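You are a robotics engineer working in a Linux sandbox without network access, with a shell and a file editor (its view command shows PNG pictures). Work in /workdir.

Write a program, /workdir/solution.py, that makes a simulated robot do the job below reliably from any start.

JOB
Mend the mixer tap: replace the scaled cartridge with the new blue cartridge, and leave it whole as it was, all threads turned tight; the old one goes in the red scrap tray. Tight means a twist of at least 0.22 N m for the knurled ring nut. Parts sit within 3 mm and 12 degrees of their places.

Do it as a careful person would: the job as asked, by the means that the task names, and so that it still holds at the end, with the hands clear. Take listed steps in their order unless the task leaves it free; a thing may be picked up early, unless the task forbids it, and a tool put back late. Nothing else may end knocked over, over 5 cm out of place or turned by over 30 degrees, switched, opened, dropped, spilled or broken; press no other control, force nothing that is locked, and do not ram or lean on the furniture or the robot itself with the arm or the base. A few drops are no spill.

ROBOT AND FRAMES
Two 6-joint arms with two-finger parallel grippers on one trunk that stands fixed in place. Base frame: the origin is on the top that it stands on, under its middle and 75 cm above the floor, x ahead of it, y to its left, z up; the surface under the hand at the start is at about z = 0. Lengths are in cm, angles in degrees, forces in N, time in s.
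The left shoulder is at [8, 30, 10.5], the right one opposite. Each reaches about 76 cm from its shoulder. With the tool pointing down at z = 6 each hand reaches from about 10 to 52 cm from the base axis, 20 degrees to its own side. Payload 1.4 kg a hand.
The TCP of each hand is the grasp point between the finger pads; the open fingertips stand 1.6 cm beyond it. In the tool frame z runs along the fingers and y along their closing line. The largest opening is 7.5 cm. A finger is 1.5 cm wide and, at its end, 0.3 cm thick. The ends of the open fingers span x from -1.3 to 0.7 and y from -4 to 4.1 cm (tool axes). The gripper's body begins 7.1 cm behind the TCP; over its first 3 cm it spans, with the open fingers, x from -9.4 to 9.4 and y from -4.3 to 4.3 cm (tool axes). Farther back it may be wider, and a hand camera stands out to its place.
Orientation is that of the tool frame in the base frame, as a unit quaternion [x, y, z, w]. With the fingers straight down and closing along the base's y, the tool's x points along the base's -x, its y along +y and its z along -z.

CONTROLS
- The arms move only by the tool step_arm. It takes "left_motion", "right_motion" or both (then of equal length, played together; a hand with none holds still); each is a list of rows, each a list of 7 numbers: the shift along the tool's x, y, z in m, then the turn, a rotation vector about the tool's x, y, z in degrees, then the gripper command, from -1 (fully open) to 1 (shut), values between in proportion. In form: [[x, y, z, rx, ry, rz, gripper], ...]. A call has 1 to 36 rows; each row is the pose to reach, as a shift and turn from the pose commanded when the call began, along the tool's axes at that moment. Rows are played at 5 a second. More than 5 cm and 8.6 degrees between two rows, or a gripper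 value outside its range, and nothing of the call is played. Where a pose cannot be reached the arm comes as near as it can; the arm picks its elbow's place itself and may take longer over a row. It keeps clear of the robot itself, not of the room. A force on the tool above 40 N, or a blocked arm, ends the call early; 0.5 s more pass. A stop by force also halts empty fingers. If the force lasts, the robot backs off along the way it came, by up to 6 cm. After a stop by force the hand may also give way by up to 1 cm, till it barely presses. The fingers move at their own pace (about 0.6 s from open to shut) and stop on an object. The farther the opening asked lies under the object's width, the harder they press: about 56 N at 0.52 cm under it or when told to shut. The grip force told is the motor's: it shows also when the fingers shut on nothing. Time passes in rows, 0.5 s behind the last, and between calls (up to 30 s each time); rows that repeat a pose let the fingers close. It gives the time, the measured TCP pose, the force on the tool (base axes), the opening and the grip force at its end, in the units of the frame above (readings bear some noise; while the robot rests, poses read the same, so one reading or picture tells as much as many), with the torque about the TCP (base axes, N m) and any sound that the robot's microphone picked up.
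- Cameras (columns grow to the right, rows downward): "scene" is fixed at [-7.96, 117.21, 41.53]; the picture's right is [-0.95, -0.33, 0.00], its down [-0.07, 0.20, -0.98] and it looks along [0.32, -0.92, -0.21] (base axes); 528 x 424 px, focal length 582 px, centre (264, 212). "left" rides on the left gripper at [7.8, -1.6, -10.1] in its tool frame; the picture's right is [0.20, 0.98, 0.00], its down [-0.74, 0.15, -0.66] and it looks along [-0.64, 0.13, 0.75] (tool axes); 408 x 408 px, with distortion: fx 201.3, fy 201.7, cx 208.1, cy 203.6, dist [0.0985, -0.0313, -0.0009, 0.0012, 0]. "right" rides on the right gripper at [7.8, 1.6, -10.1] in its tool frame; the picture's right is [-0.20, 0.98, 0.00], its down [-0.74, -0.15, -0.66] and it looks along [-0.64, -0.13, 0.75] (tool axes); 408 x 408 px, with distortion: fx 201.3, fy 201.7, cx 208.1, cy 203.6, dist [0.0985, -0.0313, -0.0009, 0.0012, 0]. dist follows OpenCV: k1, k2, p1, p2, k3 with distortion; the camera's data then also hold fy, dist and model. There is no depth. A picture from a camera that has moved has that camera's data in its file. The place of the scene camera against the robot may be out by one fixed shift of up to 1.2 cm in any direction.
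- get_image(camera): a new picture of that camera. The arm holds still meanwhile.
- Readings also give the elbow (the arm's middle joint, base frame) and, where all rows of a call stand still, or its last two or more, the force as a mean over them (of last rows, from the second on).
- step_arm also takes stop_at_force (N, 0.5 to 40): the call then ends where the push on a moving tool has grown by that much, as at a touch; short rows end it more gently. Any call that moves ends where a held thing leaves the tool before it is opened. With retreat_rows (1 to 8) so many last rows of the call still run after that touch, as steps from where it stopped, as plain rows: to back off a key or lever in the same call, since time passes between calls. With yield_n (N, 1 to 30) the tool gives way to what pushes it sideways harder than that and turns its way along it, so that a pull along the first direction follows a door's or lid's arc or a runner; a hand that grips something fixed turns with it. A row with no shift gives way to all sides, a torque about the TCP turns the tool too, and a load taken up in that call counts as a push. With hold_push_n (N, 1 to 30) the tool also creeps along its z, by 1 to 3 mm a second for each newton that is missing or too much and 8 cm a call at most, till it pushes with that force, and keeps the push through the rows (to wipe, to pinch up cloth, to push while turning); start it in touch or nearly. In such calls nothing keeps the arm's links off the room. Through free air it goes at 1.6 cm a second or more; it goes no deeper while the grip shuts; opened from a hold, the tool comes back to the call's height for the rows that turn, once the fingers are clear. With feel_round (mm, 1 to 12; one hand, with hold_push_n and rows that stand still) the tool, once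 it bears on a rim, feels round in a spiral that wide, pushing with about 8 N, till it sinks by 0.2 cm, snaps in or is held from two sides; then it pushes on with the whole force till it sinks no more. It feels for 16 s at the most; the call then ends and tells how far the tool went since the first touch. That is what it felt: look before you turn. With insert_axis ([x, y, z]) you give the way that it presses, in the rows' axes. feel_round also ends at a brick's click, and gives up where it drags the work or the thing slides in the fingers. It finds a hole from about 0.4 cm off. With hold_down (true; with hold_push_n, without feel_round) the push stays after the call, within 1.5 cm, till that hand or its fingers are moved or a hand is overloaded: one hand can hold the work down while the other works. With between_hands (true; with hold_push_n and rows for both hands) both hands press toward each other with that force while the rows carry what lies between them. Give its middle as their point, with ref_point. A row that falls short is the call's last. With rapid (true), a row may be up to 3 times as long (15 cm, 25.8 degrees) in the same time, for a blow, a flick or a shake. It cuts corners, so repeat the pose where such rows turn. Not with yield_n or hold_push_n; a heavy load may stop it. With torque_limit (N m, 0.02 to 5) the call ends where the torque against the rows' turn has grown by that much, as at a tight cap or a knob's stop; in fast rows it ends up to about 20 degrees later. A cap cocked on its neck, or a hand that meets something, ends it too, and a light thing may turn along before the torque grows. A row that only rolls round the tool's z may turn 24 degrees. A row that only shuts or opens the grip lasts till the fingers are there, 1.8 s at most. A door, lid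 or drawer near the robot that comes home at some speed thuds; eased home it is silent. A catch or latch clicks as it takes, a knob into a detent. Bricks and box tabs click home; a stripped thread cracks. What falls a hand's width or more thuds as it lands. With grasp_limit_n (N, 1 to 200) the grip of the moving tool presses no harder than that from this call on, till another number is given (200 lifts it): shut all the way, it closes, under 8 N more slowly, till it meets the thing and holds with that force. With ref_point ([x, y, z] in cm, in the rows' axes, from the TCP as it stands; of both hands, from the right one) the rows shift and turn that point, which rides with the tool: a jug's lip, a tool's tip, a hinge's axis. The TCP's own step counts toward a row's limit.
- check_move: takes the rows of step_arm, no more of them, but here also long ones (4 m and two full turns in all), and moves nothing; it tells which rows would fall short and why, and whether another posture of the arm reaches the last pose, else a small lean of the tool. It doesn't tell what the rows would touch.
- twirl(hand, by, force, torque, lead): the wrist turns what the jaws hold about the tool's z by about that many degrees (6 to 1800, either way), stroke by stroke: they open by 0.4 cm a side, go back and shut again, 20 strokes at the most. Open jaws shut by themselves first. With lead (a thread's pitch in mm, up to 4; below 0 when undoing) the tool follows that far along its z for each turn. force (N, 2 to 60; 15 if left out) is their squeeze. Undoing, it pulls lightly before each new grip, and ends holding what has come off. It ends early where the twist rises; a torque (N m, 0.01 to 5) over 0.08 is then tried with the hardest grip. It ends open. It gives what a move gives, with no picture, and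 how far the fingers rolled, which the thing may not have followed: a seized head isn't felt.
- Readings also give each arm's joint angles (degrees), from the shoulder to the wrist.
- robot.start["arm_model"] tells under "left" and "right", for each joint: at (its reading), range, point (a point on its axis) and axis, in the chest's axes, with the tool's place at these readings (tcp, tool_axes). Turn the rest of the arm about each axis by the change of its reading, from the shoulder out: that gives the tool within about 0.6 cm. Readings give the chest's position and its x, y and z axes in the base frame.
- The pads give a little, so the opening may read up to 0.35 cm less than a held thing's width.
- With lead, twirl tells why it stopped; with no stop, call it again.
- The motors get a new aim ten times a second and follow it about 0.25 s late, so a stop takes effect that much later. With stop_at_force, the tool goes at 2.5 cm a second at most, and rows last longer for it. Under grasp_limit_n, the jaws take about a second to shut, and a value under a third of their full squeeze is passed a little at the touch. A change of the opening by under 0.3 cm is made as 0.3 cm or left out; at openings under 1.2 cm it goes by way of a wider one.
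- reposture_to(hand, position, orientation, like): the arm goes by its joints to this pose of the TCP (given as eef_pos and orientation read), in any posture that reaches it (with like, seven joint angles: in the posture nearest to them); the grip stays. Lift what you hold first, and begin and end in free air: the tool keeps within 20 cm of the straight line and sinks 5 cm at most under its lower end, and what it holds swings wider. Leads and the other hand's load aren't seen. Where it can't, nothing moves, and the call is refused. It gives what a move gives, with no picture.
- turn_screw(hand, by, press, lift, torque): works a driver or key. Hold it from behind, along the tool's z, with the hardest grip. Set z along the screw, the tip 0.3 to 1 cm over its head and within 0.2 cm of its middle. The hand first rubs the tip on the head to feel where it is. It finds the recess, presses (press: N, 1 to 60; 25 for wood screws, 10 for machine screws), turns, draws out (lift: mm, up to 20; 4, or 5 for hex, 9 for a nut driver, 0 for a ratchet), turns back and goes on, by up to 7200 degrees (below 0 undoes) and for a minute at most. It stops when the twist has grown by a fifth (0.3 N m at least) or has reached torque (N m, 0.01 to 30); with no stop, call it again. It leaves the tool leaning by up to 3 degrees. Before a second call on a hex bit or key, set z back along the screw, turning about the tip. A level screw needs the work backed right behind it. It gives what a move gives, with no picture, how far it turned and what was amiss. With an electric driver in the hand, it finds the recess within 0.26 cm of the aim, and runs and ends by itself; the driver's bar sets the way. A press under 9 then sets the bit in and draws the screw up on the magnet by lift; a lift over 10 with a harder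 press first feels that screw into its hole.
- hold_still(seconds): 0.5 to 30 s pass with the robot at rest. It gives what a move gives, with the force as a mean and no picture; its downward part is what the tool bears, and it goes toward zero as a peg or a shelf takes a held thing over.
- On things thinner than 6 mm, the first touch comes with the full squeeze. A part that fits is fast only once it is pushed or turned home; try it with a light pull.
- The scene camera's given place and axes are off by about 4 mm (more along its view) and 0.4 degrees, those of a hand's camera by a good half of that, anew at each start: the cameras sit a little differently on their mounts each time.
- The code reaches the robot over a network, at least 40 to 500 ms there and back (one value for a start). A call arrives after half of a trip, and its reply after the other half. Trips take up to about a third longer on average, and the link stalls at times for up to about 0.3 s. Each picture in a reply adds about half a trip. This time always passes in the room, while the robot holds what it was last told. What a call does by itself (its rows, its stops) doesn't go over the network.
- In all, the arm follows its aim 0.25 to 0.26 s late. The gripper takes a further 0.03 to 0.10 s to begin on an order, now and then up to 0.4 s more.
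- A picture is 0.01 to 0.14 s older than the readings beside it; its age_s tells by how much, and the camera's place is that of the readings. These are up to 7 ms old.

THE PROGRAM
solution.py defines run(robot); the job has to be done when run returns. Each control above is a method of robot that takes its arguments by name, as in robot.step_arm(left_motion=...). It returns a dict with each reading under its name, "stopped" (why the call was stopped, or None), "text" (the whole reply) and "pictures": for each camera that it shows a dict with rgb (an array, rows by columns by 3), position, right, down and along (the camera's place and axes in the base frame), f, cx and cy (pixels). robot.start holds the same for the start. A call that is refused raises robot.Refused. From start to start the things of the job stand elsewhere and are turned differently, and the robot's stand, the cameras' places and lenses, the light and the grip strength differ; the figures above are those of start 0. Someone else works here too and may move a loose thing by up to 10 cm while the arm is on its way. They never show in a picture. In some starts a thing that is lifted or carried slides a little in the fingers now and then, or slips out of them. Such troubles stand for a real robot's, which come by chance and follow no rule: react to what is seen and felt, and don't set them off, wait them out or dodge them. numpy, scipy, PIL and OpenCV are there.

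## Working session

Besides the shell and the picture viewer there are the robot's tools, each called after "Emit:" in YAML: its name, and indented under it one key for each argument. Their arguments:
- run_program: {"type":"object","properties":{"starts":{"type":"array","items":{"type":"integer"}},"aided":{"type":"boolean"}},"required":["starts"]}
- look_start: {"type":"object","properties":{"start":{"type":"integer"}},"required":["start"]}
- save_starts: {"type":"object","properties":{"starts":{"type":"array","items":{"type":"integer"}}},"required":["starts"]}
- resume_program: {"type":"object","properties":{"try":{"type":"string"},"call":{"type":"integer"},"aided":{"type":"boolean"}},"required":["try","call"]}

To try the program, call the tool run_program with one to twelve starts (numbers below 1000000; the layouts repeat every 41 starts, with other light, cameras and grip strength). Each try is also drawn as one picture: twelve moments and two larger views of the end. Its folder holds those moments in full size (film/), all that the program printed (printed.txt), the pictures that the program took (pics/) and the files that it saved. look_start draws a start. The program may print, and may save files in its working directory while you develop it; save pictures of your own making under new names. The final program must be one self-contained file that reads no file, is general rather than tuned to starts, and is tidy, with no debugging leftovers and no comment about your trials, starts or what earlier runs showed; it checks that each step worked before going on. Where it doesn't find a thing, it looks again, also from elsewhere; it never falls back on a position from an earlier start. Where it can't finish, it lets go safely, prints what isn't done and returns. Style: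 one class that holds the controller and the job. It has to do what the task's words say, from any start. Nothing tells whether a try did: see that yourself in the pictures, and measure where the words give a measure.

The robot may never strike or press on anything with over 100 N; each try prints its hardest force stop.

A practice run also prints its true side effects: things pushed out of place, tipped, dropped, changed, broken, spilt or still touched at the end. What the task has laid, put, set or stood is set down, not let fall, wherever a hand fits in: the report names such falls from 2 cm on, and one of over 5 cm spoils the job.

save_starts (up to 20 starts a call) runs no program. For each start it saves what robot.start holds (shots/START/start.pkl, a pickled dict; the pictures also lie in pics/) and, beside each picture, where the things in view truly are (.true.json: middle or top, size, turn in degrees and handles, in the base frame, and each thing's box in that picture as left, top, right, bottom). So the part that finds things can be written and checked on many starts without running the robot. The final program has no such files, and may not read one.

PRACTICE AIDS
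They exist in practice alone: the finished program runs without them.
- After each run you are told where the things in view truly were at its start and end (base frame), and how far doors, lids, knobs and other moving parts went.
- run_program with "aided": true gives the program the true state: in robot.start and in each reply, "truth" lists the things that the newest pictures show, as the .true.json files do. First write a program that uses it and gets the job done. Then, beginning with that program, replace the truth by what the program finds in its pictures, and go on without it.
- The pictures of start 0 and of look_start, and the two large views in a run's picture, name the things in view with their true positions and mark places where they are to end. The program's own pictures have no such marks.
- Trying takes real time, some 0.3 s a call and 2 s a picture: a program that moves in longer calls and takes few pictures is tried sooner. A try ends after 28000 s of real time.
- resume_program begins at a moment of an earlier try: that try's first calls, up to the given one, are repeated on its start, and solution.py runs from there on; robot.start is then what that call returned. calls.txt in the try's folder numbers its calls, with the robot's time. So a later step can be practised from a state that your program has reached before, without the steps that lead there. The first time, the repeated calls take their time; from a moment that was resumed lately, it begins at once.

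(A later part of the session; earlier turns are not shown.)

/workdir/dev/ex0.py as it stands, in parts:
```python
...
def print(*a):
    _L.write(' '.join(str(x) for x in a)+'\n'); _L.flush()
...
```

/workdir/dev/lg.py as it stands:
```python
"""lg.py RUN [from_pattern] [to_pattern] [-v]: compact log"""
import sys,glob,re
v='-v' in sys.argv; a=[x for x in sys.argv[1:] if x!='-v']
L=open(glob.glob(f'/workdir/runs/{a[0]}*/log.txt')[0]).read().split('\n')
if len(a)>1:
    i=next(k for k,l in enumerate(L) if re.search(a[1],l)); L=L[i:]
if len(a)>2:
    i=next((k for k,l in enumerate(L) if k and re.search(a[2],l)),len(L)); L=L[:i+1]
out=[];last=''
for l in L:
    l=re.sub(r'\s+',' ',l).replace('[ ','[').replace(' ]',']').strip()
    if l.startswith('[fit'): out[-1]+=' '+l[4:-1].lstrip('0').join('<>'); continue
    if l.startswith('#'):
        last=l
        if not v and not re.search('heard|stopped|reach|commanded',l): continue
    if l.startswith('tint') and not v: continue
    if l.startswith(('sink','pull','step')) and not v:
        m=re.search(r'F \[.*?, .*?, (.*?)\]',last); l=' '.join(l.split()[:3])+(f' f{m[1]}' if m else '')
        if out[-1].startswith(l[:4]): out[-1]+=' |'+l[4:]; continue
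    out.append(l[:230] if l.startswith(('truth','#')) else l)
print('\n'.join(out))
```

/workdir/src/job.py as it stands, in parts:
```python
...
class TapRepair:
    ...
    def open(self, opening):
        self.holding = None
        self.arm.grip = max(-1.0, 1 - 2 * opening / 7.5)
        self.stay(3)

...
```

Emit:
run_program:
  starts: [2,4,6,7,8,9,10,11,12,14,16,18]
  aided: true

```text
start 2: the program ran to its end; ended at 164 s after 83 calls; force stops 0; side effects: none; picture: runs/018_start2/film.png
truly, at the start (base frame, cm): mixer tap middle [29.8, 12.5, 4.9], turned -119.0 degrees; blue cartridge middle [39.8, 33.9, 4.5], turned -95.0 degrees; dome cover middle [31.3, 11.7, 9.6], turned -119.0 degrees; mixer lever middle [28.9, 13.0, 13.2], turned -119.0 degrees; red scrap tray top [30.5, -10.2, 0.4], turned -92.0 degrees; spare parts board middle [33.5, 40.4, 0.6], turned -95.0 degrees; red scrap tray middle [30.5, -10.2, 1.1], turned -92.0 degrees; mixer tap leaflet middle [55.1, 4.5, 13.3], turned -93.0 degrees
truly, at the end (base frame, cm): mixer tap middle [29.8, 12.5, 4.9], turned -119.0 degrees; blue cartridge middle [39.8, 33.9, 4.5], turned -95.0 degrees; red collar ring middle [31.3, 11.7, 11.2], turned -119.0 degrees; dome cover middle [31.3, 11.7, 9.6], turned -119.0 degrees; mixer lever middle [14.9, -6.2, 1.2], turned 74.0 degrees; scaled cartridge middle [31.2, 11.7, 10.1], turned -119.0 degrees; red scrap tray top [30.5, -10.2, 0.4], turned -92.0 degrees; spare parts board middle [33.5, 40.4, 0.6], turned -95.0 degrees; red scrap tray middle [30.5, -10.2, 1.1], turned -92.0 degrees; mixer tap leaflet middle [55.1, 4.5, 13.3], turned -93.0 degrees
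the lever slipped out of the fingers
the lever was not found
the lever was not found
the lever was not found

start 4: the program ran to its end; ended at 891 s after 634 calls; force stops 0; side effects: none; picture: runs/018_start4/film.png
truly, at the start (base frame, cm): mixer tap middle [23.9, 8.8, 4.9], turned -73.0 degrees; blue cartridge middle [35.6, 27.9, 4.5], turned -101.0 degrees; dome cover middle [25.5, 9.3, 9.6], turned -73.0 degrees; mixer lever middle [22.8, 8.5, 13.2], turned -73.0 degrees; red scrap tray top [28.5, -15.2, 0.4], turned -127.0 degrees; spare parts board middle [30.0, 35.1, 0.6], turned -101.0 degrees; red scrap tray middle [28.5, -15.2, 1.1], turned -127.0 degrees; mixer tap leaflet middle [56.8, 2.4, 13.3], turned -92.0 degrees
truly, at the end (base frame, cm): mixer tap middle [23.9, 8.8, 4.9], turned -73.0 degrees; dome cover middle [25.5, 9.3, 9.6], turned -71.0 degrees; mixer lever middle [22.8, 8.5, 13.2], turned -74.0 degrees; scaled cartridge middle [27.9, -13.8, 3.8], turned 23.0 degrees; red scrap tray top [28.5, -15.2, 0.4], turned -127.0 degrees; spare parts board middle [30.0, 35.1, 0.6], turned -101.0 degrees; red scrap tray middle [28.5, -15.2, 1.1], turned -127.0 degrees
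the nut has moved

start 6: the program ran to its end; ended at 1019 s after 628 calls; force stops 0; side effects: none; picture: runs/018_start6/film.png
truly, at the start (base frame, cm): mixer tap middle [34.0, 14.8, 4.9], turned -112.0 degrees; blue cartridge middle [39.3, 38.1, 4.5], turned -86.0 degrees; dome cover middle [35.6, 14.2, 9.6], turned -112.0 degrees; mixer lever middle [33.0, 15.2, 13.2], turned -112.0 degrees; red scrap tray top [29.5, -9.4, 0.4], turned -87.0 degrees; spare parts board middle [32.1, 43.6, 0.6], turned -86.0 degrees; mixer tap leaflet middle [57.3, 12.8, 13.3], turned -90.0 degrees; red scrap tray middle [29.5, -9.4, 1.1], turned -87.0 degrees
truly, at the end (base frame, cm): mixer tap middle [34.0, 14.8, 4.9], turned -112.0 degrees; dome cover middle [35.6, 14.2, 9.6], turned -110.0 degrees; mixer lever middle [33.0, 15.2, 13.2], turned -112.0 degrees; scaled cartridge middle [28.5, -7.5, 3.8], turned -147.0 degrees; red scrap tray top [29.5, -9.4, 0.4], turned -87.0 degrees; spare parts board middle [32.1, 43.6, 0.6], turned -86.0 degrees; red scrap tray middle [29.5, -9.4, 1.1], turned -87.0 degrees; mixer tap leaflet middle [57.3, 12.8, 13.3], turned -90.0 degrees
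the nut has moved

start 7: the program ran to its end; ended at 648 s after 408 calls; force stops 0; side effects: none; picture: runs/018_start7/film.png
truly, at the start (base frame, cm): mixer tap middle [35.6, 14.4, 4.9], turned -99.0 degrees; blue cartridge middle [38.2, 38.9, 4.5], turned -69.0 degrees; red collar ring middle [37.3, 14.1, 11.2], turned -99.0 degrees; dome cover middle [37.3, 14.1, 9.6], turned -99.0 degrees; mixer lever middle [34.5, 14.5, 13.2], turned -99.0 degrees; mixer tap leaflet middle [58.3, 23.0, 13.3], turned -88.0 degrees; spare parts board middle [29.7, 42.1, 0.6], turned -69.0 degrees; red scrap tray middle [28.4, -7.2, 1.1], turned -74.0 degrees
truly, at the end (base frame, cm): mixer tap middle [35.6, 14.4, 4.9], turned -99.0 degrees; blue cartridge middle [37.2, 14.2, 10.8], turned -115.0 degrees; red collar ring middle [28.7, 34.0, 1.6], turned -65.0 degrees; knurled ring nut middle [22.8, 38.1, 1.8], turned -44.0 degrees; dome cover middle [34.8, 52.3, 2.2], turned -36.0 degrees; mixer lever middle [23.3, 46.6, 2.3], turned -45.0 degrees; mixer tap leaflet middle [58.3, 23.0, 13.3], turned -88.0 degrees; red scrap tray middle [28.4, -7.2, 1.1], turned -74.0 degrees; spare parts board middle [29.7, 42.1, 0.6], turned -69.0 degrees
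the new cartridge is not in its seat
the fingers missed the new cartridge
the fingers missed the new cartridge
the fingers missed the new cartridge

start 8: the program ran to its end; ended at 1231 s after 713 calls; force stops 0; side effects: none; picture: runs/018_start8/film.png
truly, at the start (base frame, cm): mixer tap middle [23.4, 3.0, 4.9], turned -145.0 degrees; blue cartridge middle [38.2, 27.6, 4.5], turned -89.0 degrees; dome cover middle [24.3, 1.6, 9.6], turned -145.0 degrees; mixer lever middle [22.7, 3.9, 13.2], turned -145.0 degrees; red scrap tray top [33.8, -23.5, 0.4], turned -124.0 degrees; spare parts board middle [31.3, 33.5, 0.6], turned -89.0 degrees; red scrap tray middle [33.8, -23.5, 1.1], turned -124.0 degrees; mixer tap leaflet middle [57.1, 7.7, 13.3], turned -91.0 degrees
truly, at the end (base frame, cm): mixer tap middle [23.3, 3.0, 4.9], turned -145.0 degrees; dome cover middle [24.3, 1.6, 9.6], turned -146.0 degrees; mixer lever middle [22.7, 3.8, 13.2], turned -144.0 degrees; scaled cartridge middle [33.5, -23.9, 3.8], turned 175.0 degrees; red scrap tray top [33.8, -23.5, 0.4], turned -124.0 degrees; spare parts board middle [31.3, 33.4, 0.6], turned -89.0 degrees; red scrap tray middle [33.8, -23.5, 1.1], turned -124.0 degrees

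start 9: the program ran to its end; ended at 929 s after 654 calls; force stops 0; side effects: none; picture: runs/018_start9/film.png
truly, at the start (base frame, cm): mixer tap middle [20.7, 6.3, 4.9], turned -121.0 degrees; blue cartridge middle [39.4, 29.0, 4.5], turned -87.0 degrees; dome cover middle [22.2, 5.5, 9.6], turned -121.0 degrees; mixer lever middle [19.8, 6.9, 13.2], turned -121.0 degrees; red scrap tray top [29.3, -22.5, 0.4], turned -98.0 degrees; spare parts board middle [32.3, 34.6, 0.6], turned -87.0 degrees; red scrap tray middle [29.3, -22.5, 1.1], turned -98.0 degrees; mixer tap leaflet middle [58.0, 10.7, 13.3], turned -92.0 degrees
truly, at the end (base frame, cm): mixer tap middle [20.7, 6.3, 4.9], turned -121.0 degrees; dome cover middle [22.2, 5.5, 9.6], turned -121.0 degrees; mixer lever middle [19.8, 6.9, 13.2], turned -120.0 degrees; scaled cartridge middle [28.4, -23.2, 3.8], turned -172.0 degrees; red scrap tray top [29.3, -22.5, 0.4], turned -98.0 degrees; red scrap tray middle [29.3, -22.5, 1.1], turned -98.0 degrees; spare parts board middle [32.3, 34.6, 0.6], turned -87.0 degrees

start 10: the program ran to its end; ended at 1067 s after 636 calls; force stops 0; side effects: none; picture: runs/018_start10/film.png
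truly, at the start (base frame, cm): mixer tap middle [30.0, 13.4, 4.9], turned -152.0 degrees; blue cartridge middle [39.3, 35.9, 4.5], turned -95.0 degrees; red collar ring middle [30.8, 11.9, 11.2], turned -152.0 degrees; dome cover middle [30.8, 11.9, 9.6], turned -152.0 degrees; mixer lever middle [29.5, 14.4, 13.2], turned -152.0 degrees; red scrap tray top [27.2, -11.0, 0.4], turned -100.0 degrees; spare parts board middle [33.0, 42.5, 0.6], turned -95.0 degrees; mixer tap leaflet middle [57.5, 17.5, 13.3], turned -90.0 degrees; red scrap tray middle [27.2, -11.0, 1.1], turned -100.0 degrees
truly, at the end (base frame, cm): mixer tap middle [30.0, 13.4, 4.9], turned -152.0 degrees; red collar ring middle [30.8, 11.9, 11.2], turned -156.0 degrees; dome cover middle [30.8, 11.9, 9.6], turned -151.0 degrees; mixer lever middle [29.5, 14.4, 13.2], turned -153.0 degrees; scaled cartridge middle [26.8, -9.7, 3.8], turned -174.0 degrees; red scrap tray top [27.2, -11.0, 0.4], turned -100.0 degrees; spare parts board middle [33.0, 42.4, 0.6], turned -95.0 degrees; red scrap tray middle [27.2, -11.0, 1.1], turned -100.0 degrees; mixer tap leaflet middle [57.5, 17.5, 13.3], turned -90.0 degrees
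the lever has moved

start 11: the program ran to its end; ended at 929 s after 601 calls; force stops 0; side effects: none; picture: runs/018_start11/film.png
truly, at the start (base frame, cm): mixer tap middle [34.1, 18.5, 4.9], turned -62.0 degrees; blue cartridge middle [35.4, 37.7, 4.5], turned -87.0 degrees; red collar ring middle [35.6, 19.3, 11.2], turned -62.0 degrees; dome cover middle [35.6, 19.3, 9.6], turned -62.0 degrees; mixer lever middle [33.1, 18.0, 13.2], turned -62.0 degrees; red scrap tray top [28.2, -10.2, 0.4], turned -60.0 degrees; spare parts board middle [28.2, 43.3, 0.6], turned -87.0 degrees; mixer tap leaflet middle [58.1, 15.4, 13.3], turned -88.0 degrees; red scrap tray middle [28.2, -10.2, 1.1], turned -60.0 degrees
truly, at the end (base frame, cm): mixer tap middle [34.1, 18.5, 4.9], turned -62.0 degrees; dome cover middle [35.6, 19.3, 9.6], turned -63.0 degrees; mixer lever middle [33.1, 18.0, 13.2], turned -63.0 degrees; scaled cartridge middle [27.1, -8.3, 3.8], turned -47.0 degrees; red scrap tray top [28.2, -10.2, 0.4], turned -60.0 degrees; spare parts board middle [28.2, 43.3, 0.6], turned -87.0 degrees; red scrap tray middle [28.2, -10.2, 1.1], turned -60.0 degrees; mixer tap leaflet middle [58.1, 15.4, 13.3], turned -88.0 degrees

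start 12: the program ran to its end; ended at 1040 s after 664 calls; force stops 0; side effects: none; picture: runs/018_start12/film.png
truly, at the start (base frame, cm): mixer tap middle [29.3, 16.1, 4.9], turned -92.0 degrees; blue cartridge middle [38.8, 38.6, 4.5], turned -92.0 degrees; dome cover middle [31.0, 16.0, 9.6], turned -92.0 degrees; mixer lever middle [28.2, 16.1, 13.2], turned -92.0 degrees; red scrap tray top [26.8, -7.8, 0.4], turned -66.0 degrees; spare parts board middle [32.2, 44.8, 0.6], turned -92.0 degrees; mixer tap leaflet middle [54.3, 7.8, 13.3], turned -86.0 degrees; red scrap tray middle [26.8, -7.8, 1.1], turned -66.0 degrees
truly, at the end (base frame, cm): mixer tap middle [29.3, 16.1, 4.9], turned -92.0 degrees; dome cover middle [31.0, 16.0, 9.6], turned -94.0 degrees; mixer lever middle [28.2, 16.1, 13.2], turned -90.0 degrees; scaled cartridge middle [25.9, -5.4, 3.8], turned -124.0 degrees; red scrap tray top [26.8, -7.8, 0.4], turned -66.0 degrees; spare parts board middle [32.3, 44.8, 0.6], turned -92.0 degrees; red scrap tray middle [26.8, -7.8, 1.1], turned -66.0 degrees

start 14: the program ran to its end; ended at 984 s after 638 calls; force stops 0; side effects: none; picture: runs/018_start14/film.png
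truly, at the start (base frame, cm): mixer tap middle [21.3, -0.6, 4.9], turned -103.0 degrees; blue cartridge middle [37.0, 19.5, 4.5], turned -92.0 degrees; dome cover middle [23.0, -1.0, 9.6], turned -103.0 degrees; mixer lever middle [20.3, -0.3, 13.2], turned -103.0 degrees; red scrap tray top [33.8, -27.9, 0.4], turned -99.0 degrees; red scrap tray middle [33.8, -27.9, 1.1], turned -99.0 degrees; spare parts board middle [30.4, 25.7, 0.6], turned -92.0 degrees; mixer tap leaflet middle [56.8, -15.7, 13.3], turned -93.0 degrees
truly, at the end (base frame, cm): mixer tap middle [21.4, -0.6, 4.9], turned -103.0 degrees; red collar ring middle [23.0, -0.9, 11.2], turned -104.0 degrees; dome cover middle [23.0, -1.0, 9.6], turned -104.0 degrees; mixer lever middle [20.3, -0.3, 13.2], turned -103.0 degrees; scaled cartridge middle [33.5, -28.3, 3.8], turned -160.0 degrees; red scrap tray top [33.8, -27.9, 0.4], turned -99.0 degrees; red scrap tray middle [33.8, -27.9, 1.1], turned -99.0 degrees; spare parts board middle [30.4, 25.7, 0.6], turned -92.0 degrees; mixer tap leaflet middle [56.8, -15.7, 13.3], turned -93.0 degrees

start 16: the program ran to its end; ended at 930 s after 677 calls; force stops 0; side effects: none; picture: runs/018_start16/film.png
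truly, at the start (base frame, cm): mixer tap middle [20.3, -3.7, 4.9], turned -72.0 degrees; blue cartridge middle [36.2, 15.4, 4.5], turned -100.0 degrees; red collar ring middle [21.9, -3.2, 11.2], turned -72.0 degrees; dome cover middle [21.9, -3.2, 9.6], turned -72.0 degrees; mixer lever middle [19.2, -4.1, 13.2], turned -72.0 degrees; red scrap tray top [26.6, -26.4, 0.4], turned -94.0 degrees; spare parts board middle [30.5, 22.5, 0.6], turned -100.0 degrees; red scrap tray middle [26.6, -26.4, 1.1], turned -94.0 degrees; mixer tap leaflet middle [57.2, -3.5, 13.3], turned -87.0 degrees
truly, at the end (base frame, cm): mixer tap middle [20.3, -3.7, 4.9], turned -72.0 degrees; red collar ring middle [21.9, -3.2, 11.2], turned -71.0 degrees; dome cover middle [21.9, -3.2, 9.6], turned -72.0 degrees; mixer lever middle [19.2, -4.1, 13.2], turned -72.0 degrees; scaled cartridge middle [26.5, -26.7, 3.8], turned -125.0 degrees; red scrap tray top [26.6, -26.4, 0.4], turned -94.0 degrees; red scrap tray middle [26.6, -26.4, 1.1], turned -94.0 degrees; spare parts board middle [30.5, 22.5, 0.6], turned -100.0 degrees; mixer tap leaflet middle [57.2, -3.5, 13.3], turned -87.0 degrees

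start 18: the program ran to its end; ended at 1044 s after 669 calls; force stops 0; side effects: none; picture: runs/018_start18/film.png
truly, at the start (base frame, cm): mixer tap middle [28.2, 5.5, 4.9], turned -65.0 degrees; blue cartridge middle [36.3, 23.9, 4.5], turned -93.0 degrees; red collar ring middle [29.7, 6.3, 11.2], turned -65.0 degrees; dome cover middle [29.7, 6.3, 9.6], turned -65.0 degrees; mixer lever middle [27.2, 5.1, 13.2], turned -65.0 degrees; red scrap tray top [37.8, -16.8, 0.4], turned -75.0 degrees; spare parts board middle [29.8, 30.3, 0.6], turned -93.0 degrees; red scrap tray middle [37.8, -16.8, 1.1], turned -75.0 degrees; mixer tap leaflet middle [58.3, 16.3, 13.3], turned -94.0 degrees
truly, at the end (base frame, cm): mixer tap middle [28.2, 5.5, 4.9], turned -65.0 degrees; red collar ring middle [29.7, 6.3, 11.2], turned -162.0 degrees; dome cover middle [29.7, 6.3, 9.6], turned -79.0 degrees; mixer lever middle [27.2, 5.0, 13.2], turned -64.0 degrees; scaled cartridge middle [37.6, -17.3, 3.8], turned -105.0 degrees; red scrap tray top [37.8, -16.8, 0.4], turned -75.0 degrees; spare parts board middle [29.8, 30.2, 0.6], turned -93.0 degrees; red scrap tray middle [37.8, -16.8, 1.1], turned -75.0 degrees
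```

```bash
cd /workdir; python3 dev/lg.py 018_start2 '===== 1' 'TROUBLE the lever was' -v | cut -c1-260 | head -60; cat runs/018_start2/printed.txt
```

```text
===== 1 remove ['lever'] call 23 cpu 4.81
GRASP lever [-0. -0.1 1.84 4.71 -4.71 89.91]
#24 t56.2 n15 l [32.29 12. 17.41] err [-0.16 0.03 0.1] [-0.3 -0.1 -0.1] F [-0.6, -0.3, 2.1] T [-0.02, 0.06, 0.01] w 5.91 0.10 ['head pan, tilt: [-4.0, 59.6]']
track plate [0.01 0.04 -0.03 -0.06 -0.04 -0.19] support 0.70 280 <11>
#26 t58.2 n3 l [32.32 11.98 15.88] err [-0.12 0.09 -0.07] [-0. 0.5 0.1] F [4.9, -3.2, 1.9] T [0.03, 0.05, -0.01] w 5.91 0.00 ['head pan, tilt: [-4.0, 59.6]']
#27 t59.5 n3 l [32.32 11.98 14.58] err [-0.05 0.03 -0.09] [0. 0.3 0.] F [5.1, -3.0, 2.0] T [0.01, 0.07, 0.0] w 5.91 0.00 ['head pan, tilt: [-4.0, 59.6]']
track plate [-0.02 0.03 0.03 0.02 -0.02 0.09] support 0.71 275 <12>
#29 t61.2 n2 l [32.34 11.98 13.94] err [-0.12 0.01 -0.04] [0.1 0.3 -0.] F [5.7, -2.7, 1.9] T [0.02, 0.07, -0.03] w 5.91 0.10 ['head pan, tilt: [-4.0, 59.6]']
#30 t62.4 n2 l [32.34 11.98 13.94] err [-0.01 -0.01 -0.08] [0. -0.1 -0.] F [4.2, -2.5, 1.8] T [0.0, 0.09, 0.0] w 5.91 0.10 ['head pan, tilt: [-4.0, 59.6]']
#31 t64.8 n7 l [32.34 11.98 13.94] err [0.01 -0.02 -0.09] [-0. 0.2 0.1] F [-1.7, 1.2, 0.6] T [0.02, -0.03, 0.01] w 3.69 53.10 ['head pan, tilt: [-4.0, 59.6]']
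#32 t67.7 n11 l [32.34 11.98 16.15] err [0.2 -0.17 0.06] [-0.6 -0.6 -0.1] F [-5.2, 3.0, -4.0] T [-0.08, -0.02, -0.03] w 3.69 52.90 ['head pan, tilt: [-4.0, 59.6]', 'heard: pop']
#33 t69.1 n3 l [32.34 11.98 16.9] err [0.25 -0.19 0.04] [-0.6 -0.6 -0.1] F [-4.6, 2.7, -3.1] T [-0.05, 0.0, -0.01] w 3.69 53.00 ['head pan, tilt: [-4.0, 59.6]']
truth mixer.leve [29.1, 12.8, 16.3] y-119 t1
held lever [-0.01 0.03 0.02 0.04 0.7 -0.39] support 0.62 104 <13>
track plate [-0.02 -0.1 0.01 0.04 -0.04 -0.03] support 0.82 165 <14>
#35 t71.7 n17 l [31.36 39.9 20.] err [3.2 -23.85 -1.71] [-0.3 1.6 -41.5] F [1.3, 0.1, 1.5] T [0.0, -0.01, 0.02] w 0.00 37.50 stopped in row 4 (left hand): the held thing left the tool; the commanded pose is now the measured one ['
TROUBLE the lever slipped out of the fingers play
#36 t72.9 n2 l [34.56 16.05 18.29] err [0. -0.01 0.] [-0. 0. 0.] F [1.9, -0.4, 0.2] T [0.0, -0.03, -0.01] w 0.00 37.50 ['head pan, tilt: [-4.0, 59.6]']
#37 t74.1 n2 l [34.56 16.04 18.29] err [0. -0. 0.] [0. 0. 0.] F [0.6, -0.3, 1.1] T [0.02, 0.02, 0.0] w 0.00 38.00 ['head pan, tilt: [-4.0, 59.6]']
#39 t77.8 n7 l [31.11 17.76 19.] err [0.16 0.19 -0.13] [0.2 -0.3 0.4] F [4.4, -0.8, 2.6] T [0.02, -0.04, 0.05] w 7.50 0.00 ['head pan, tilt: [-4.0, 59.6]']
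truth mixer.leve [14.9, -6.2, 1.2] y74 t0; scale.cart [31.2, 11.7, 10.1] y-119 t0
spot lever [34.56 15.26 1.17] -108.01 moved [0.76 0.12 -0.] support 0.20 121 <15>
#42 t80.6 n6 l [31.11 17.76 19.] err [0.11 0.18 -0.11] [0.2 -0.3 0.4] F [2.6, -2.6, 1.8] T [0.06, -0.04, -0.01] w 7.50 0.10 ['head pan, tilt: [-4.0, 59.6]']
tint lever [0.69 0.38]
tint lever [0.83 0.53]
tint lever [0.06 0.02]
tint lever [0.2 0.19]
tint lever [0.1 0.03]
tint lever [0.73 0.52]
tint lever [0.49 0.18]
tint lever [-0.36 -0.24]
tint lever [0.06 0.02]
tint lever [0.06 0.01]
tint lever [0.1 0.03]
tint lever [-0.04 -0.05]
tint lever [-0.36 -0.24]
tint lever [0.47 0.18]
tint lever [-0.36 -0.24]
scan lever [(array([46.86, 13.59]), -7, 0.35), (array([35.8 , 10.66]), -125, 0.32), (array([32.65, 4.93]), 165, 0.29), (array([46.4 , 7.01]), -180, 0.33), (array([47.21, 21.2]), 105, 0.25), (array([38.28, 3.41]), 179, 0.36), (array([48.48, 9.4]), 36, 0.33), (a
#44 t84.6 n9 l [33.27 28.36 19.] err [0.22 0.22 -0.16] [0.3 -0.1 0.2] F [0.6, 0.7, -1.5] T [0.04, -0.01, 0.05] w 7.50 0.00 ['head pan, tilt: [-4.0, 59.6]']
tint lever [0.05 0.02]
tint lever [0.06 0.02]
tint lever [0.06 0.02]
tint lever [0.05 0.02]
tint lever [0.46 0.17]
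tint lever [0.48 0.18]
tint lever [0.46 0.17]
tint lever [0.44 0.17]
tint lever [-0.35 -0.23]
tint lever [0.41 0.15]
tint lever [0.09 0.02]
tint lever [0.09 0.03]
tint lever [0.5 0.18]
tint lever [0.43 0.17]
scan lever [(array([46.75, 14.01]), -6, 0.27), (array([47.28, 21.73]), 66, 0.33), (array([47.36, 24.87]), -6, 0.3), (array([46.72, 17.26]), -4, 0.33), (array([39.54, 16.44]), -122, 0.22), (array([45.74, 36.98]), -61, 0.23), (array([46.32, 34.29]), -90, 0.29)]
#46 t89.5 n14 l [24.11 9.53 19.] err [-0.09 -0.05 0.1] [-0.3 -0.2 -0.6] F [-1.2, 3.1, -2.5] T [-0.05, 0.0, -0.03] w 7.50 0.00 ['head pan, tilt: [-4.0, 59.6]']
tint lever [0.89 0.56]
tint lever [1.03 0.95]
tint lever [1.01 0.96]
tint lever [0.11 0.05]
the lever slipped out of the fingers
the lever was not found
the lever was not found
the lever was not found
```

View /workdir/runs/018_start2/film.png

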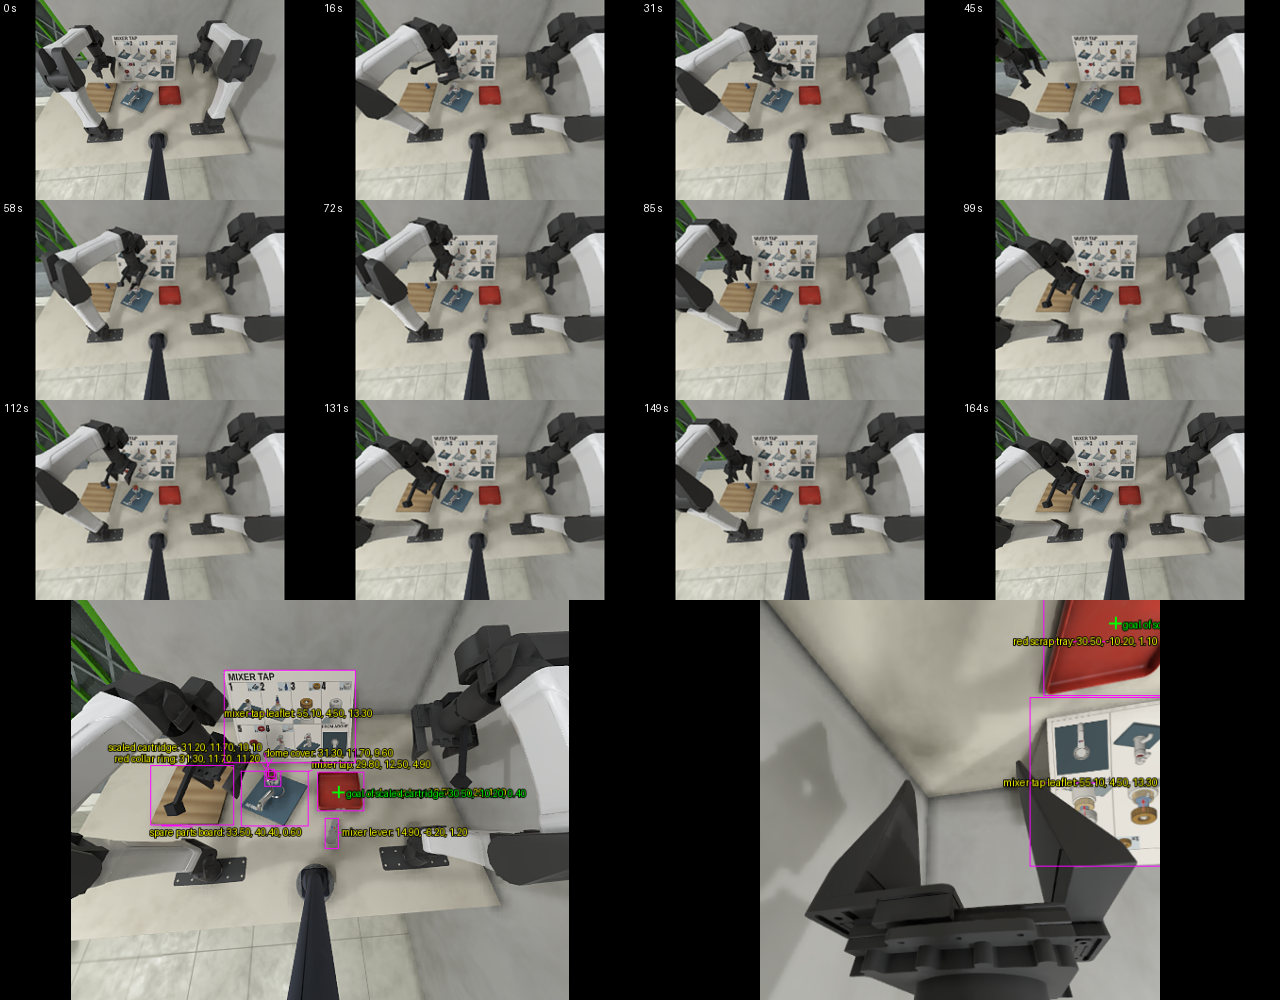

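```bash
cd /workdir && for s in 4 6 10; do echo "--- $s"; python3 dev/lg.py 018_start$s | grep -B12 -A3 'TROUBLE' | cut -c1-230; done
```

```text
--- 4
aim [-0.04 -0.09 -0.06 -0.21 0.22 0.48]
sink 4.28 4.19 f1.9 | 3.98 4.03 f1.1 | 3.68 3.67 f2.6 | 3.38 3.38 f1.5 | 3.08 3.04 f1.4 | 2.78 2.82 f1.4 | 2.48 2.54 f2.7 | 2.18 2.37 f6.6 | 1.88 2.06 f7.0 | 1.58 1.79 f7.5 | 1.28 1.50 f7.7 | 0.98 1.20 f7.0 | 0.68 0.90 f7.8 | 0.38
landed new cartridge -0.55 [0. 0. 0.]
truth blue.cart [25.2, 9.2, 10.2] y-74 t2
track plate [-0.03 -0.03 0.02 -0.05 -0.05 0.02] support 0.80 435 <71>
seat gap new cartridge [0.02 -0.01 0.1 1.18 -0.06 1.33] 0.90 <72>
===== 8 refit ['nut'] call 351 cpu 16.40
GRASP nut [0.03 -0.1 1.85 0. 0. 105.]
truth ring.nut [32.6, 27.2, 1.8] y-20 t0
spot nut [24.93 32.86 1.77] -101.35 moved [-0.96 0.36 0.01] support 0.11 123 <73>
scan nut [(array([31.65, 28.07]), 0, 0.92), (array([32.2 , 25.25]), 0, 0.35), (array([35.52, 43.94]), 0, 0.3)]
spot nut [31.75 27.75 1.63] 0.04 moved [0.1 -0.32 -0.01] support 0.73 123 <74>
TROUBLE the nut has moved come_to
GRASP nut [-0.1 0. 1.85 0. 0. 0.]
spot nut [31.87 27.68 1.66] 0.04 moved [0.12 -0.07 0.03] support 0.72 122 <75>
spot nut [31.89 27.68 1.72] 0.04 moved [0.01 -0. 0.06] support 0.78 122 <76>
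--- 6
sink 4.29 4.38 f3.5 | 3.99 4.07 f2.4 | 3.69 3.71 f2.9 | 3.39 3.33 f2.1 | 3.09 3.15 f1.8 | 2.79 2.92 f1.7 | 2.49 2.63 f3.9 | 2.19 2.39 f5.4 | 1.89 2.22 f6.5 | 1.59 1.86 f7.1 | 1.29 1.58 f6.9 | 0.99 1.25 f6.7 | 0.69 0.96 f6.3 | 0.39
landed new cartridge -0.57 [0. 0. 0.]
truth blue.cart [35.4, 14.2, 10.1] y-112 t1
track plate [0.16 -0.02 -0.02 0. -0.04 -0.33] support 0.77 416 <72>
seat gap new cartridge [-0.02 -0.01 -0.02 0.69 0.03 3.69] 0.68 <73>
===== 8 refit ['nut'] call 357 cpu 16.14
GRASP nut [0.1 -0. 1.85 0. 0. 180.]
truth ring.nut [34.3, 42.7, 1.8] y-34 t0
spot nut [31.86 51.91 2.09] -127.16 moved [-1.18 0.56 0.01] support 0.07 123 <74>
truth ring.nut [34.5, 42.2, 1.8] y-34 t0
scan nut [(array([41.24, 52.66]), 0, 0.19), (array([34.11, 42.16]), 0, 0.93), (array([22.68, 44.3]), 0, 0.32), (array([23.41, 46.7]), 0, 0.3), (array([26.91, 41.2]), 0, 0.22)]
spot nut [34.5 42.22 1.76] 0.08 moved [0.39 0.06 -0.05] support 0.64 123 <75>
TROUBLE the nut has moved come_to
GRASP nut [-0.09 -0.05 1.85 0. 0. 30.]
spot nut [34.6 42.44 1.8] 0.08 moved [0.1 0.22 0.04] support 0.70 122 <76>
spot nut [34.65 42.41 1.84] 0.08 moved [0.05 -0.03 0.04] support 0.75 122 <77>
--- 10
aim [-0.19 0.09 0.1 3.54 1.99 0.32]
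sink 2.61 2.81 f-1.6 | 2.31 2.32 f-0.9 | 2.01 2.07 f1.0 | 1.71 1.74 f0.5 | 1.41 1.49 f2.0 | 1.11 0.98 f-3.0 | 0.81 0.80 f5.4 | 0.51 0.35 f2.4 | 0.21 0.08 f2.9 | -0.09 -0.10 f7.8 | -0.39 -0.18 f9.5
landed collar -0.18 [-0.06 0.05 0.]
truth colla.ring [30.8, 11.9, 11.2] y-156 t0
track plate [0.06 0.05 0. 0.03 -0.04 -0.24] support 0.73 410 <115>
seat gap collar [0.01 0.02 -0.1 0.02 0.12 0.] 0.95 <116>
===== 11 refit ['lever'] call 597 cpu 20.78
GRASP lever [-0. -0.1 1.84 4.71 -4.71 89.91]
truth mixer.leve [27.0, 43.0, 2.3] y-35 t0
spot lever [25.94 51.25 1.19] -41.96 moved [0.22 0.06 0.01] support 0.08 119 <117>
scan lever [(array([29.26, 45.89]), -34, 0.63), (array([27.83, 43.61]), -37, 0.31), (array([35.24, 54.07]), -92, 0.18), (array([26.04, 41.55]), -40, 0.29), (array([24.29, 65.19]), -175, 0.0), (array([29.08, 55.33]), -90, 0.26)]
spot lever [29.28 45.85 1.08] -32.29 moved [0.04 -0.02 -0.05] support 0.79 119 <118>
TROUBLE the lever has moved come_to
GRASP lever [-0. -0.1 1.84 4.71 -4.71 89.91]
spot lever [29.42 45.94 1.03] -32.72 moved [0.07 0.15 -0.05] support 0.73 119 <119>
spot lever [29.41 45.97 1.06] -32.84 moved [-0.02 0.02 0.02] support 0.69 117 <120>
```

```bash
cd /workdir && python3 dev/lg.py 018_start7 '===== 7' | cut -c1-700; echo; python3 - <<'E'
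import glob,re,numpy as np
for f in sorted(glob.glob('runs/01[78]*/log.txt')):
    for l in open(f):
        if l.startswith('held'):
            v=np.array(re.search(r'\[(.*?)\]',l)[1].split(),float); sup=float(l.split()[-2])
            if np.abs(v[:3]).max()>0.3 or np.abs(v[3:]).max()>4 or sup<0.55: print(f.split('/')[1],l.strip())
E
```

```text
===== 7 refit ['new cartridge'] call 312 cpu 15.50
GRASP new cartridge [-0. -0.1 5.14 4.71 -4.71 89.91]
spot new cartridge [38.48 39.63 1.14] -51.64 moved [0. 0.23 -0.] support 0.62 176 <64>
spot new cartridge [38.52 39.59 1.15] -51.87 moved [0.05 0.01 0.] support 0.67 176 <65>
truth blue.cart [38.4, 39.0, 6.0] y-69 t0
held new cartridge [-0.03 0.02 -0.05 -0.36 0.4 -0.14] support 0.67 138 <66>
truth blue.cart [37.1, 14.2, 15.3] y-115 t0
held new cartridge [-0.01 0. -0.02 -0.24 0.49 -0.56] support 0.65 138 <67>
track plate [-0.07 0.02 0.03 -0.04 -0.13 -0.05] support 0.90 254 <68>
truth blue.cart [37.1, 14.3, 14.7] y-116 t1
held new cartridge [-0.01 0. -0.01 -0.03 0.2 -0.39] support 0.63 138 <69>
track plate [0.08 0.01 0.09 0.03 -0.14 -0.12] support 0.91 250 <70>
aim [-0.15 -0.01 -0.14 -0.46 0.07 0.89]
sink 4.25 4.13 f2.0 | 3.95 4.03 f2.5 | 3.65 3.61 f2.5 | 3.59 3.59 f2.6 | 3.29 3.29 f2.6 | 2.99 2.96 f2.3 | 2.69 2.75 f2.5 | 2.39 2.54 f5.5 | 2.09 2.37 f7.1 | 1.79 2.01 f6.6 | 1.49 1.71 f6.3 | 1.19 1.43 f4.0 | 0.89 1.14 f5.6 | 0.59 0.85 f6.4 | 0.29 0.53 f6.3 | -0.01 0.46 f11.2 | -0.31 0.41 f16.5 | -0.46 0.38 f20.0 | -0.61 0.33 f19.7 | -0.76 0.25 f22.7 | -0.91 0.19 f23.4 | -1.06 0.12 f25.0 | -1.21 0.03 f26.5 | -1.36 -0.11 f27.5
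landed new cartridge -0.11 [0. 0. 0.]
truth blue.cart [37.2, 14.2, 10.8] y-116 t1
track plate [-0.08 -0.02 0.02 -0.04 -0.19 0.09] support 0.77 417 <71>
seat gap new cartridge [0.04 -0.03 0.69 -0.11 -0.84 1.45] 0.71 <72>
track plate [-0.2 0.04 0.07 0.07 -0.13 0.34] support 0.75 411 <73>
track plate [0.01 0.01 -0. -0.07 -0.13 -0.07] support 0.75 422 <74>
sink 0.70 0.83 f7.7 | 0.40 0.75 f12.0 | 0.10 0.61 f22.4 | -0.05 0.49 f22.8 | -0.20 0.45 f23.8 | -0.35 0.42 f26.1 | -0.50 0.31 f27.1 | -0.65 0.12 f25.4 | -0.80 0.08 f28.7 | -0.95 0.05 f31.6 | -1.10 0.03 f35.1
truth blue.cart [37.2, 14.1, 10.7] y-116 t2
track plate [0.04 0.01 0.01 -0.04 -0.05 -0.18] support 0.71 423 <75>
seat gap new cartridge [-0. -0.03 0.54 -0.96 0.94 0.85] 0.64 <76>
TROUBLE the new cartridge is not in its seat work
GRASP new cartridge [-0. -0.1 5.14 4.71 -4.71 89.91]
track plate [-0.05 -0. -0.02 -0.03 -0.01 -0.05] support 0.70 422 <77>
track plate [0.11 0.09 0.09 0.04 0. 0.] support 0.67 405 <78>
TROUBLE the fingers missed the new cartridge take_hold
GRASP new cartridge [-0. -0.1 5.14 4.71 -4.71 89.91]
truth blue.cart [37.2, 14.2, 10.7] y-116 t2
track plate [-0.08 -0.1 0. -0.04 -0.04 0.03] support 0.75 423 <79>
track plate [-0.02 0.12 0.1 0.02 -0.11 0.19] support 0.74 403 <80>
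TROUBLE the fingers missed the new cartridge take_hold
GRASP new cartridge [-0. -0.1 5.14 4.71 -4.71 89.91]
truth blue.cart [37.2, 14.2, 10.7] y-115 t2
track plate [-0.02 -0.12 -0. -0.05 -0.06 -0.12] support 0.77 419 <81>
track plate [0.12 0.06 0.1 0.03 -0.09 -0.18] support 0.72 404 <82>
TROUBLE the fingers missed the new cartridge take_hold
END call 408 cpu 17.48


017_start1 held dome [ 0.02 -0.   -0.2   0.37 -7.23  0.08] support 0.87 86
017_start1 held lever [-0.06  0.03  0.06 -0.69 -0.55 -5.29] support 0.68 107
017_start3 held lever [-0.59  0.03  0.77  0.13 -2.69 -1.86] support 0.66 102
018_start12 held old cartridge [-0.27  0.09  0.35  0.69  1.61  2.08] support 0.68 114
018_start18 held collar [-0.13  0.07  0.07 -0.32 -3.94 -2.61] support 0.54 87
018_start6 held dome [ 0.56 -0.08  0.73 -1.07  5.22  1.25] support 0.55 99
018_start6 held dome [-0.32  0.06  0.7   0.76  5.4   2.09] support 0.89 96
```

```bash
cd /workdir && grep -n "spot new\|scan new" runs/018_start7/log.txt | cut -c1-200; python3 dev/ov.py 018_start7 4 3.0 56 10r 10 64r 64 66r 66 71r 71; python3 dev/lg.py 018_start6 | grep -B4 -A4 'held dome \[0.56\|held dome \[-0.32' | cut -c1-200
```

```text
61:scan new cartridge [(array([38.11, 39.56]), -50, 0.69)]
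63:spot new cartridge [38.24 39.4   1.34] -53.79 moved [ 0.21 -0.01 -0.05] support 0.69 178
89:spot new cartridge [38.18 39.45  1.29] -51.78 moved [-0.08 -0.02 -0.05] support 0.74 174
144:spot new cartridge [38.26 39.47  1.22] -52.06 moved [ 0.04  0.07 -0.06] support 0.78 175
197:spot new cartridge [38.28 39.56  1.19] -50.75 moved [-0.06  0.08 -0.03] support 0.74 174
517:spot new cartridge [38.29 39.48  1.14] -52.04 moved [ 0.07 -0.05 -0.04] support 0.74 177
615:spot new cartridge [38.48 39.63  1.14] -51.64 moved [ 0.    0.23 -0.  ] support 0.62 176
621:spot new cartridge [38.52 39.59  1.15] -51.87 moved [0.05 0.01 0.  ] support 0.67 176
track plate [0.02 0.02 -0.06 0.09 0.05 -0.2] support 0.69 337 <27>
track plate [0.16 0.07 0.02 0. -0.07 -0.18] support 0.64 323 <28>
#85 t157.6 n9 l [35.78 13.91 13.13] err [0.17 0.01 -0.16] [0.2 -0.3 0.2] F [-5.3, 2.8, -2.1] T [-0.02, -0.05, 0.0] w 4.50 30.60 ['heard: pop']
truth ring.nut [35.6, 14.2, 9.5] y-112 t0; dome.cove [35.8, 14.0, 14.5] y-113 t5
held dome [0.56 -0.08 0.73 -1.07 5.22 1.25] support 0.55 99 <29>
track plate [-0.17 -0.06 0.03 0.01 0.02 0.17] support 0.82 228 <30>
truth dome.cove [29.2, 42.7, 17.1] y-61 t3
track board [-0.01 -0. -0.04 -0.07 0.06 -0.08] support 0.80 140 <31>
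spot new cartridge [39.32 38.17 1.67] -87.27 moved [-0.01 0.01 -0.02] support 0.84 186 <32>
spot for dome 6.00 [26.25 44.13 1.88]
truth dome.cove [26.2, 44.2, 4.3] y-54 t5
held dome [-0.32 0.06 0.7 0.76 5.4 2.09] support 0.89 96 <33>
sink 1.20 1.26 f1.9 | 0.90 1.05 f1.9 | 0.60 0.63 f1.5 | 0.54 0.53 f1.6 | 0.24 0.21 f2.0 | -0.06 0.02 f7.9 | -0.36 -0.14 f12.6
truth dome.cove [26.2, 43.7, 2.2] y-53 t0
spot dome [26.38 44.17 1.85] -56.30 moved [-0.04 0.1 0.07] support 0.62 122 <34>
===== 4 remove ['nut'] call 104 cpu 6.70
```

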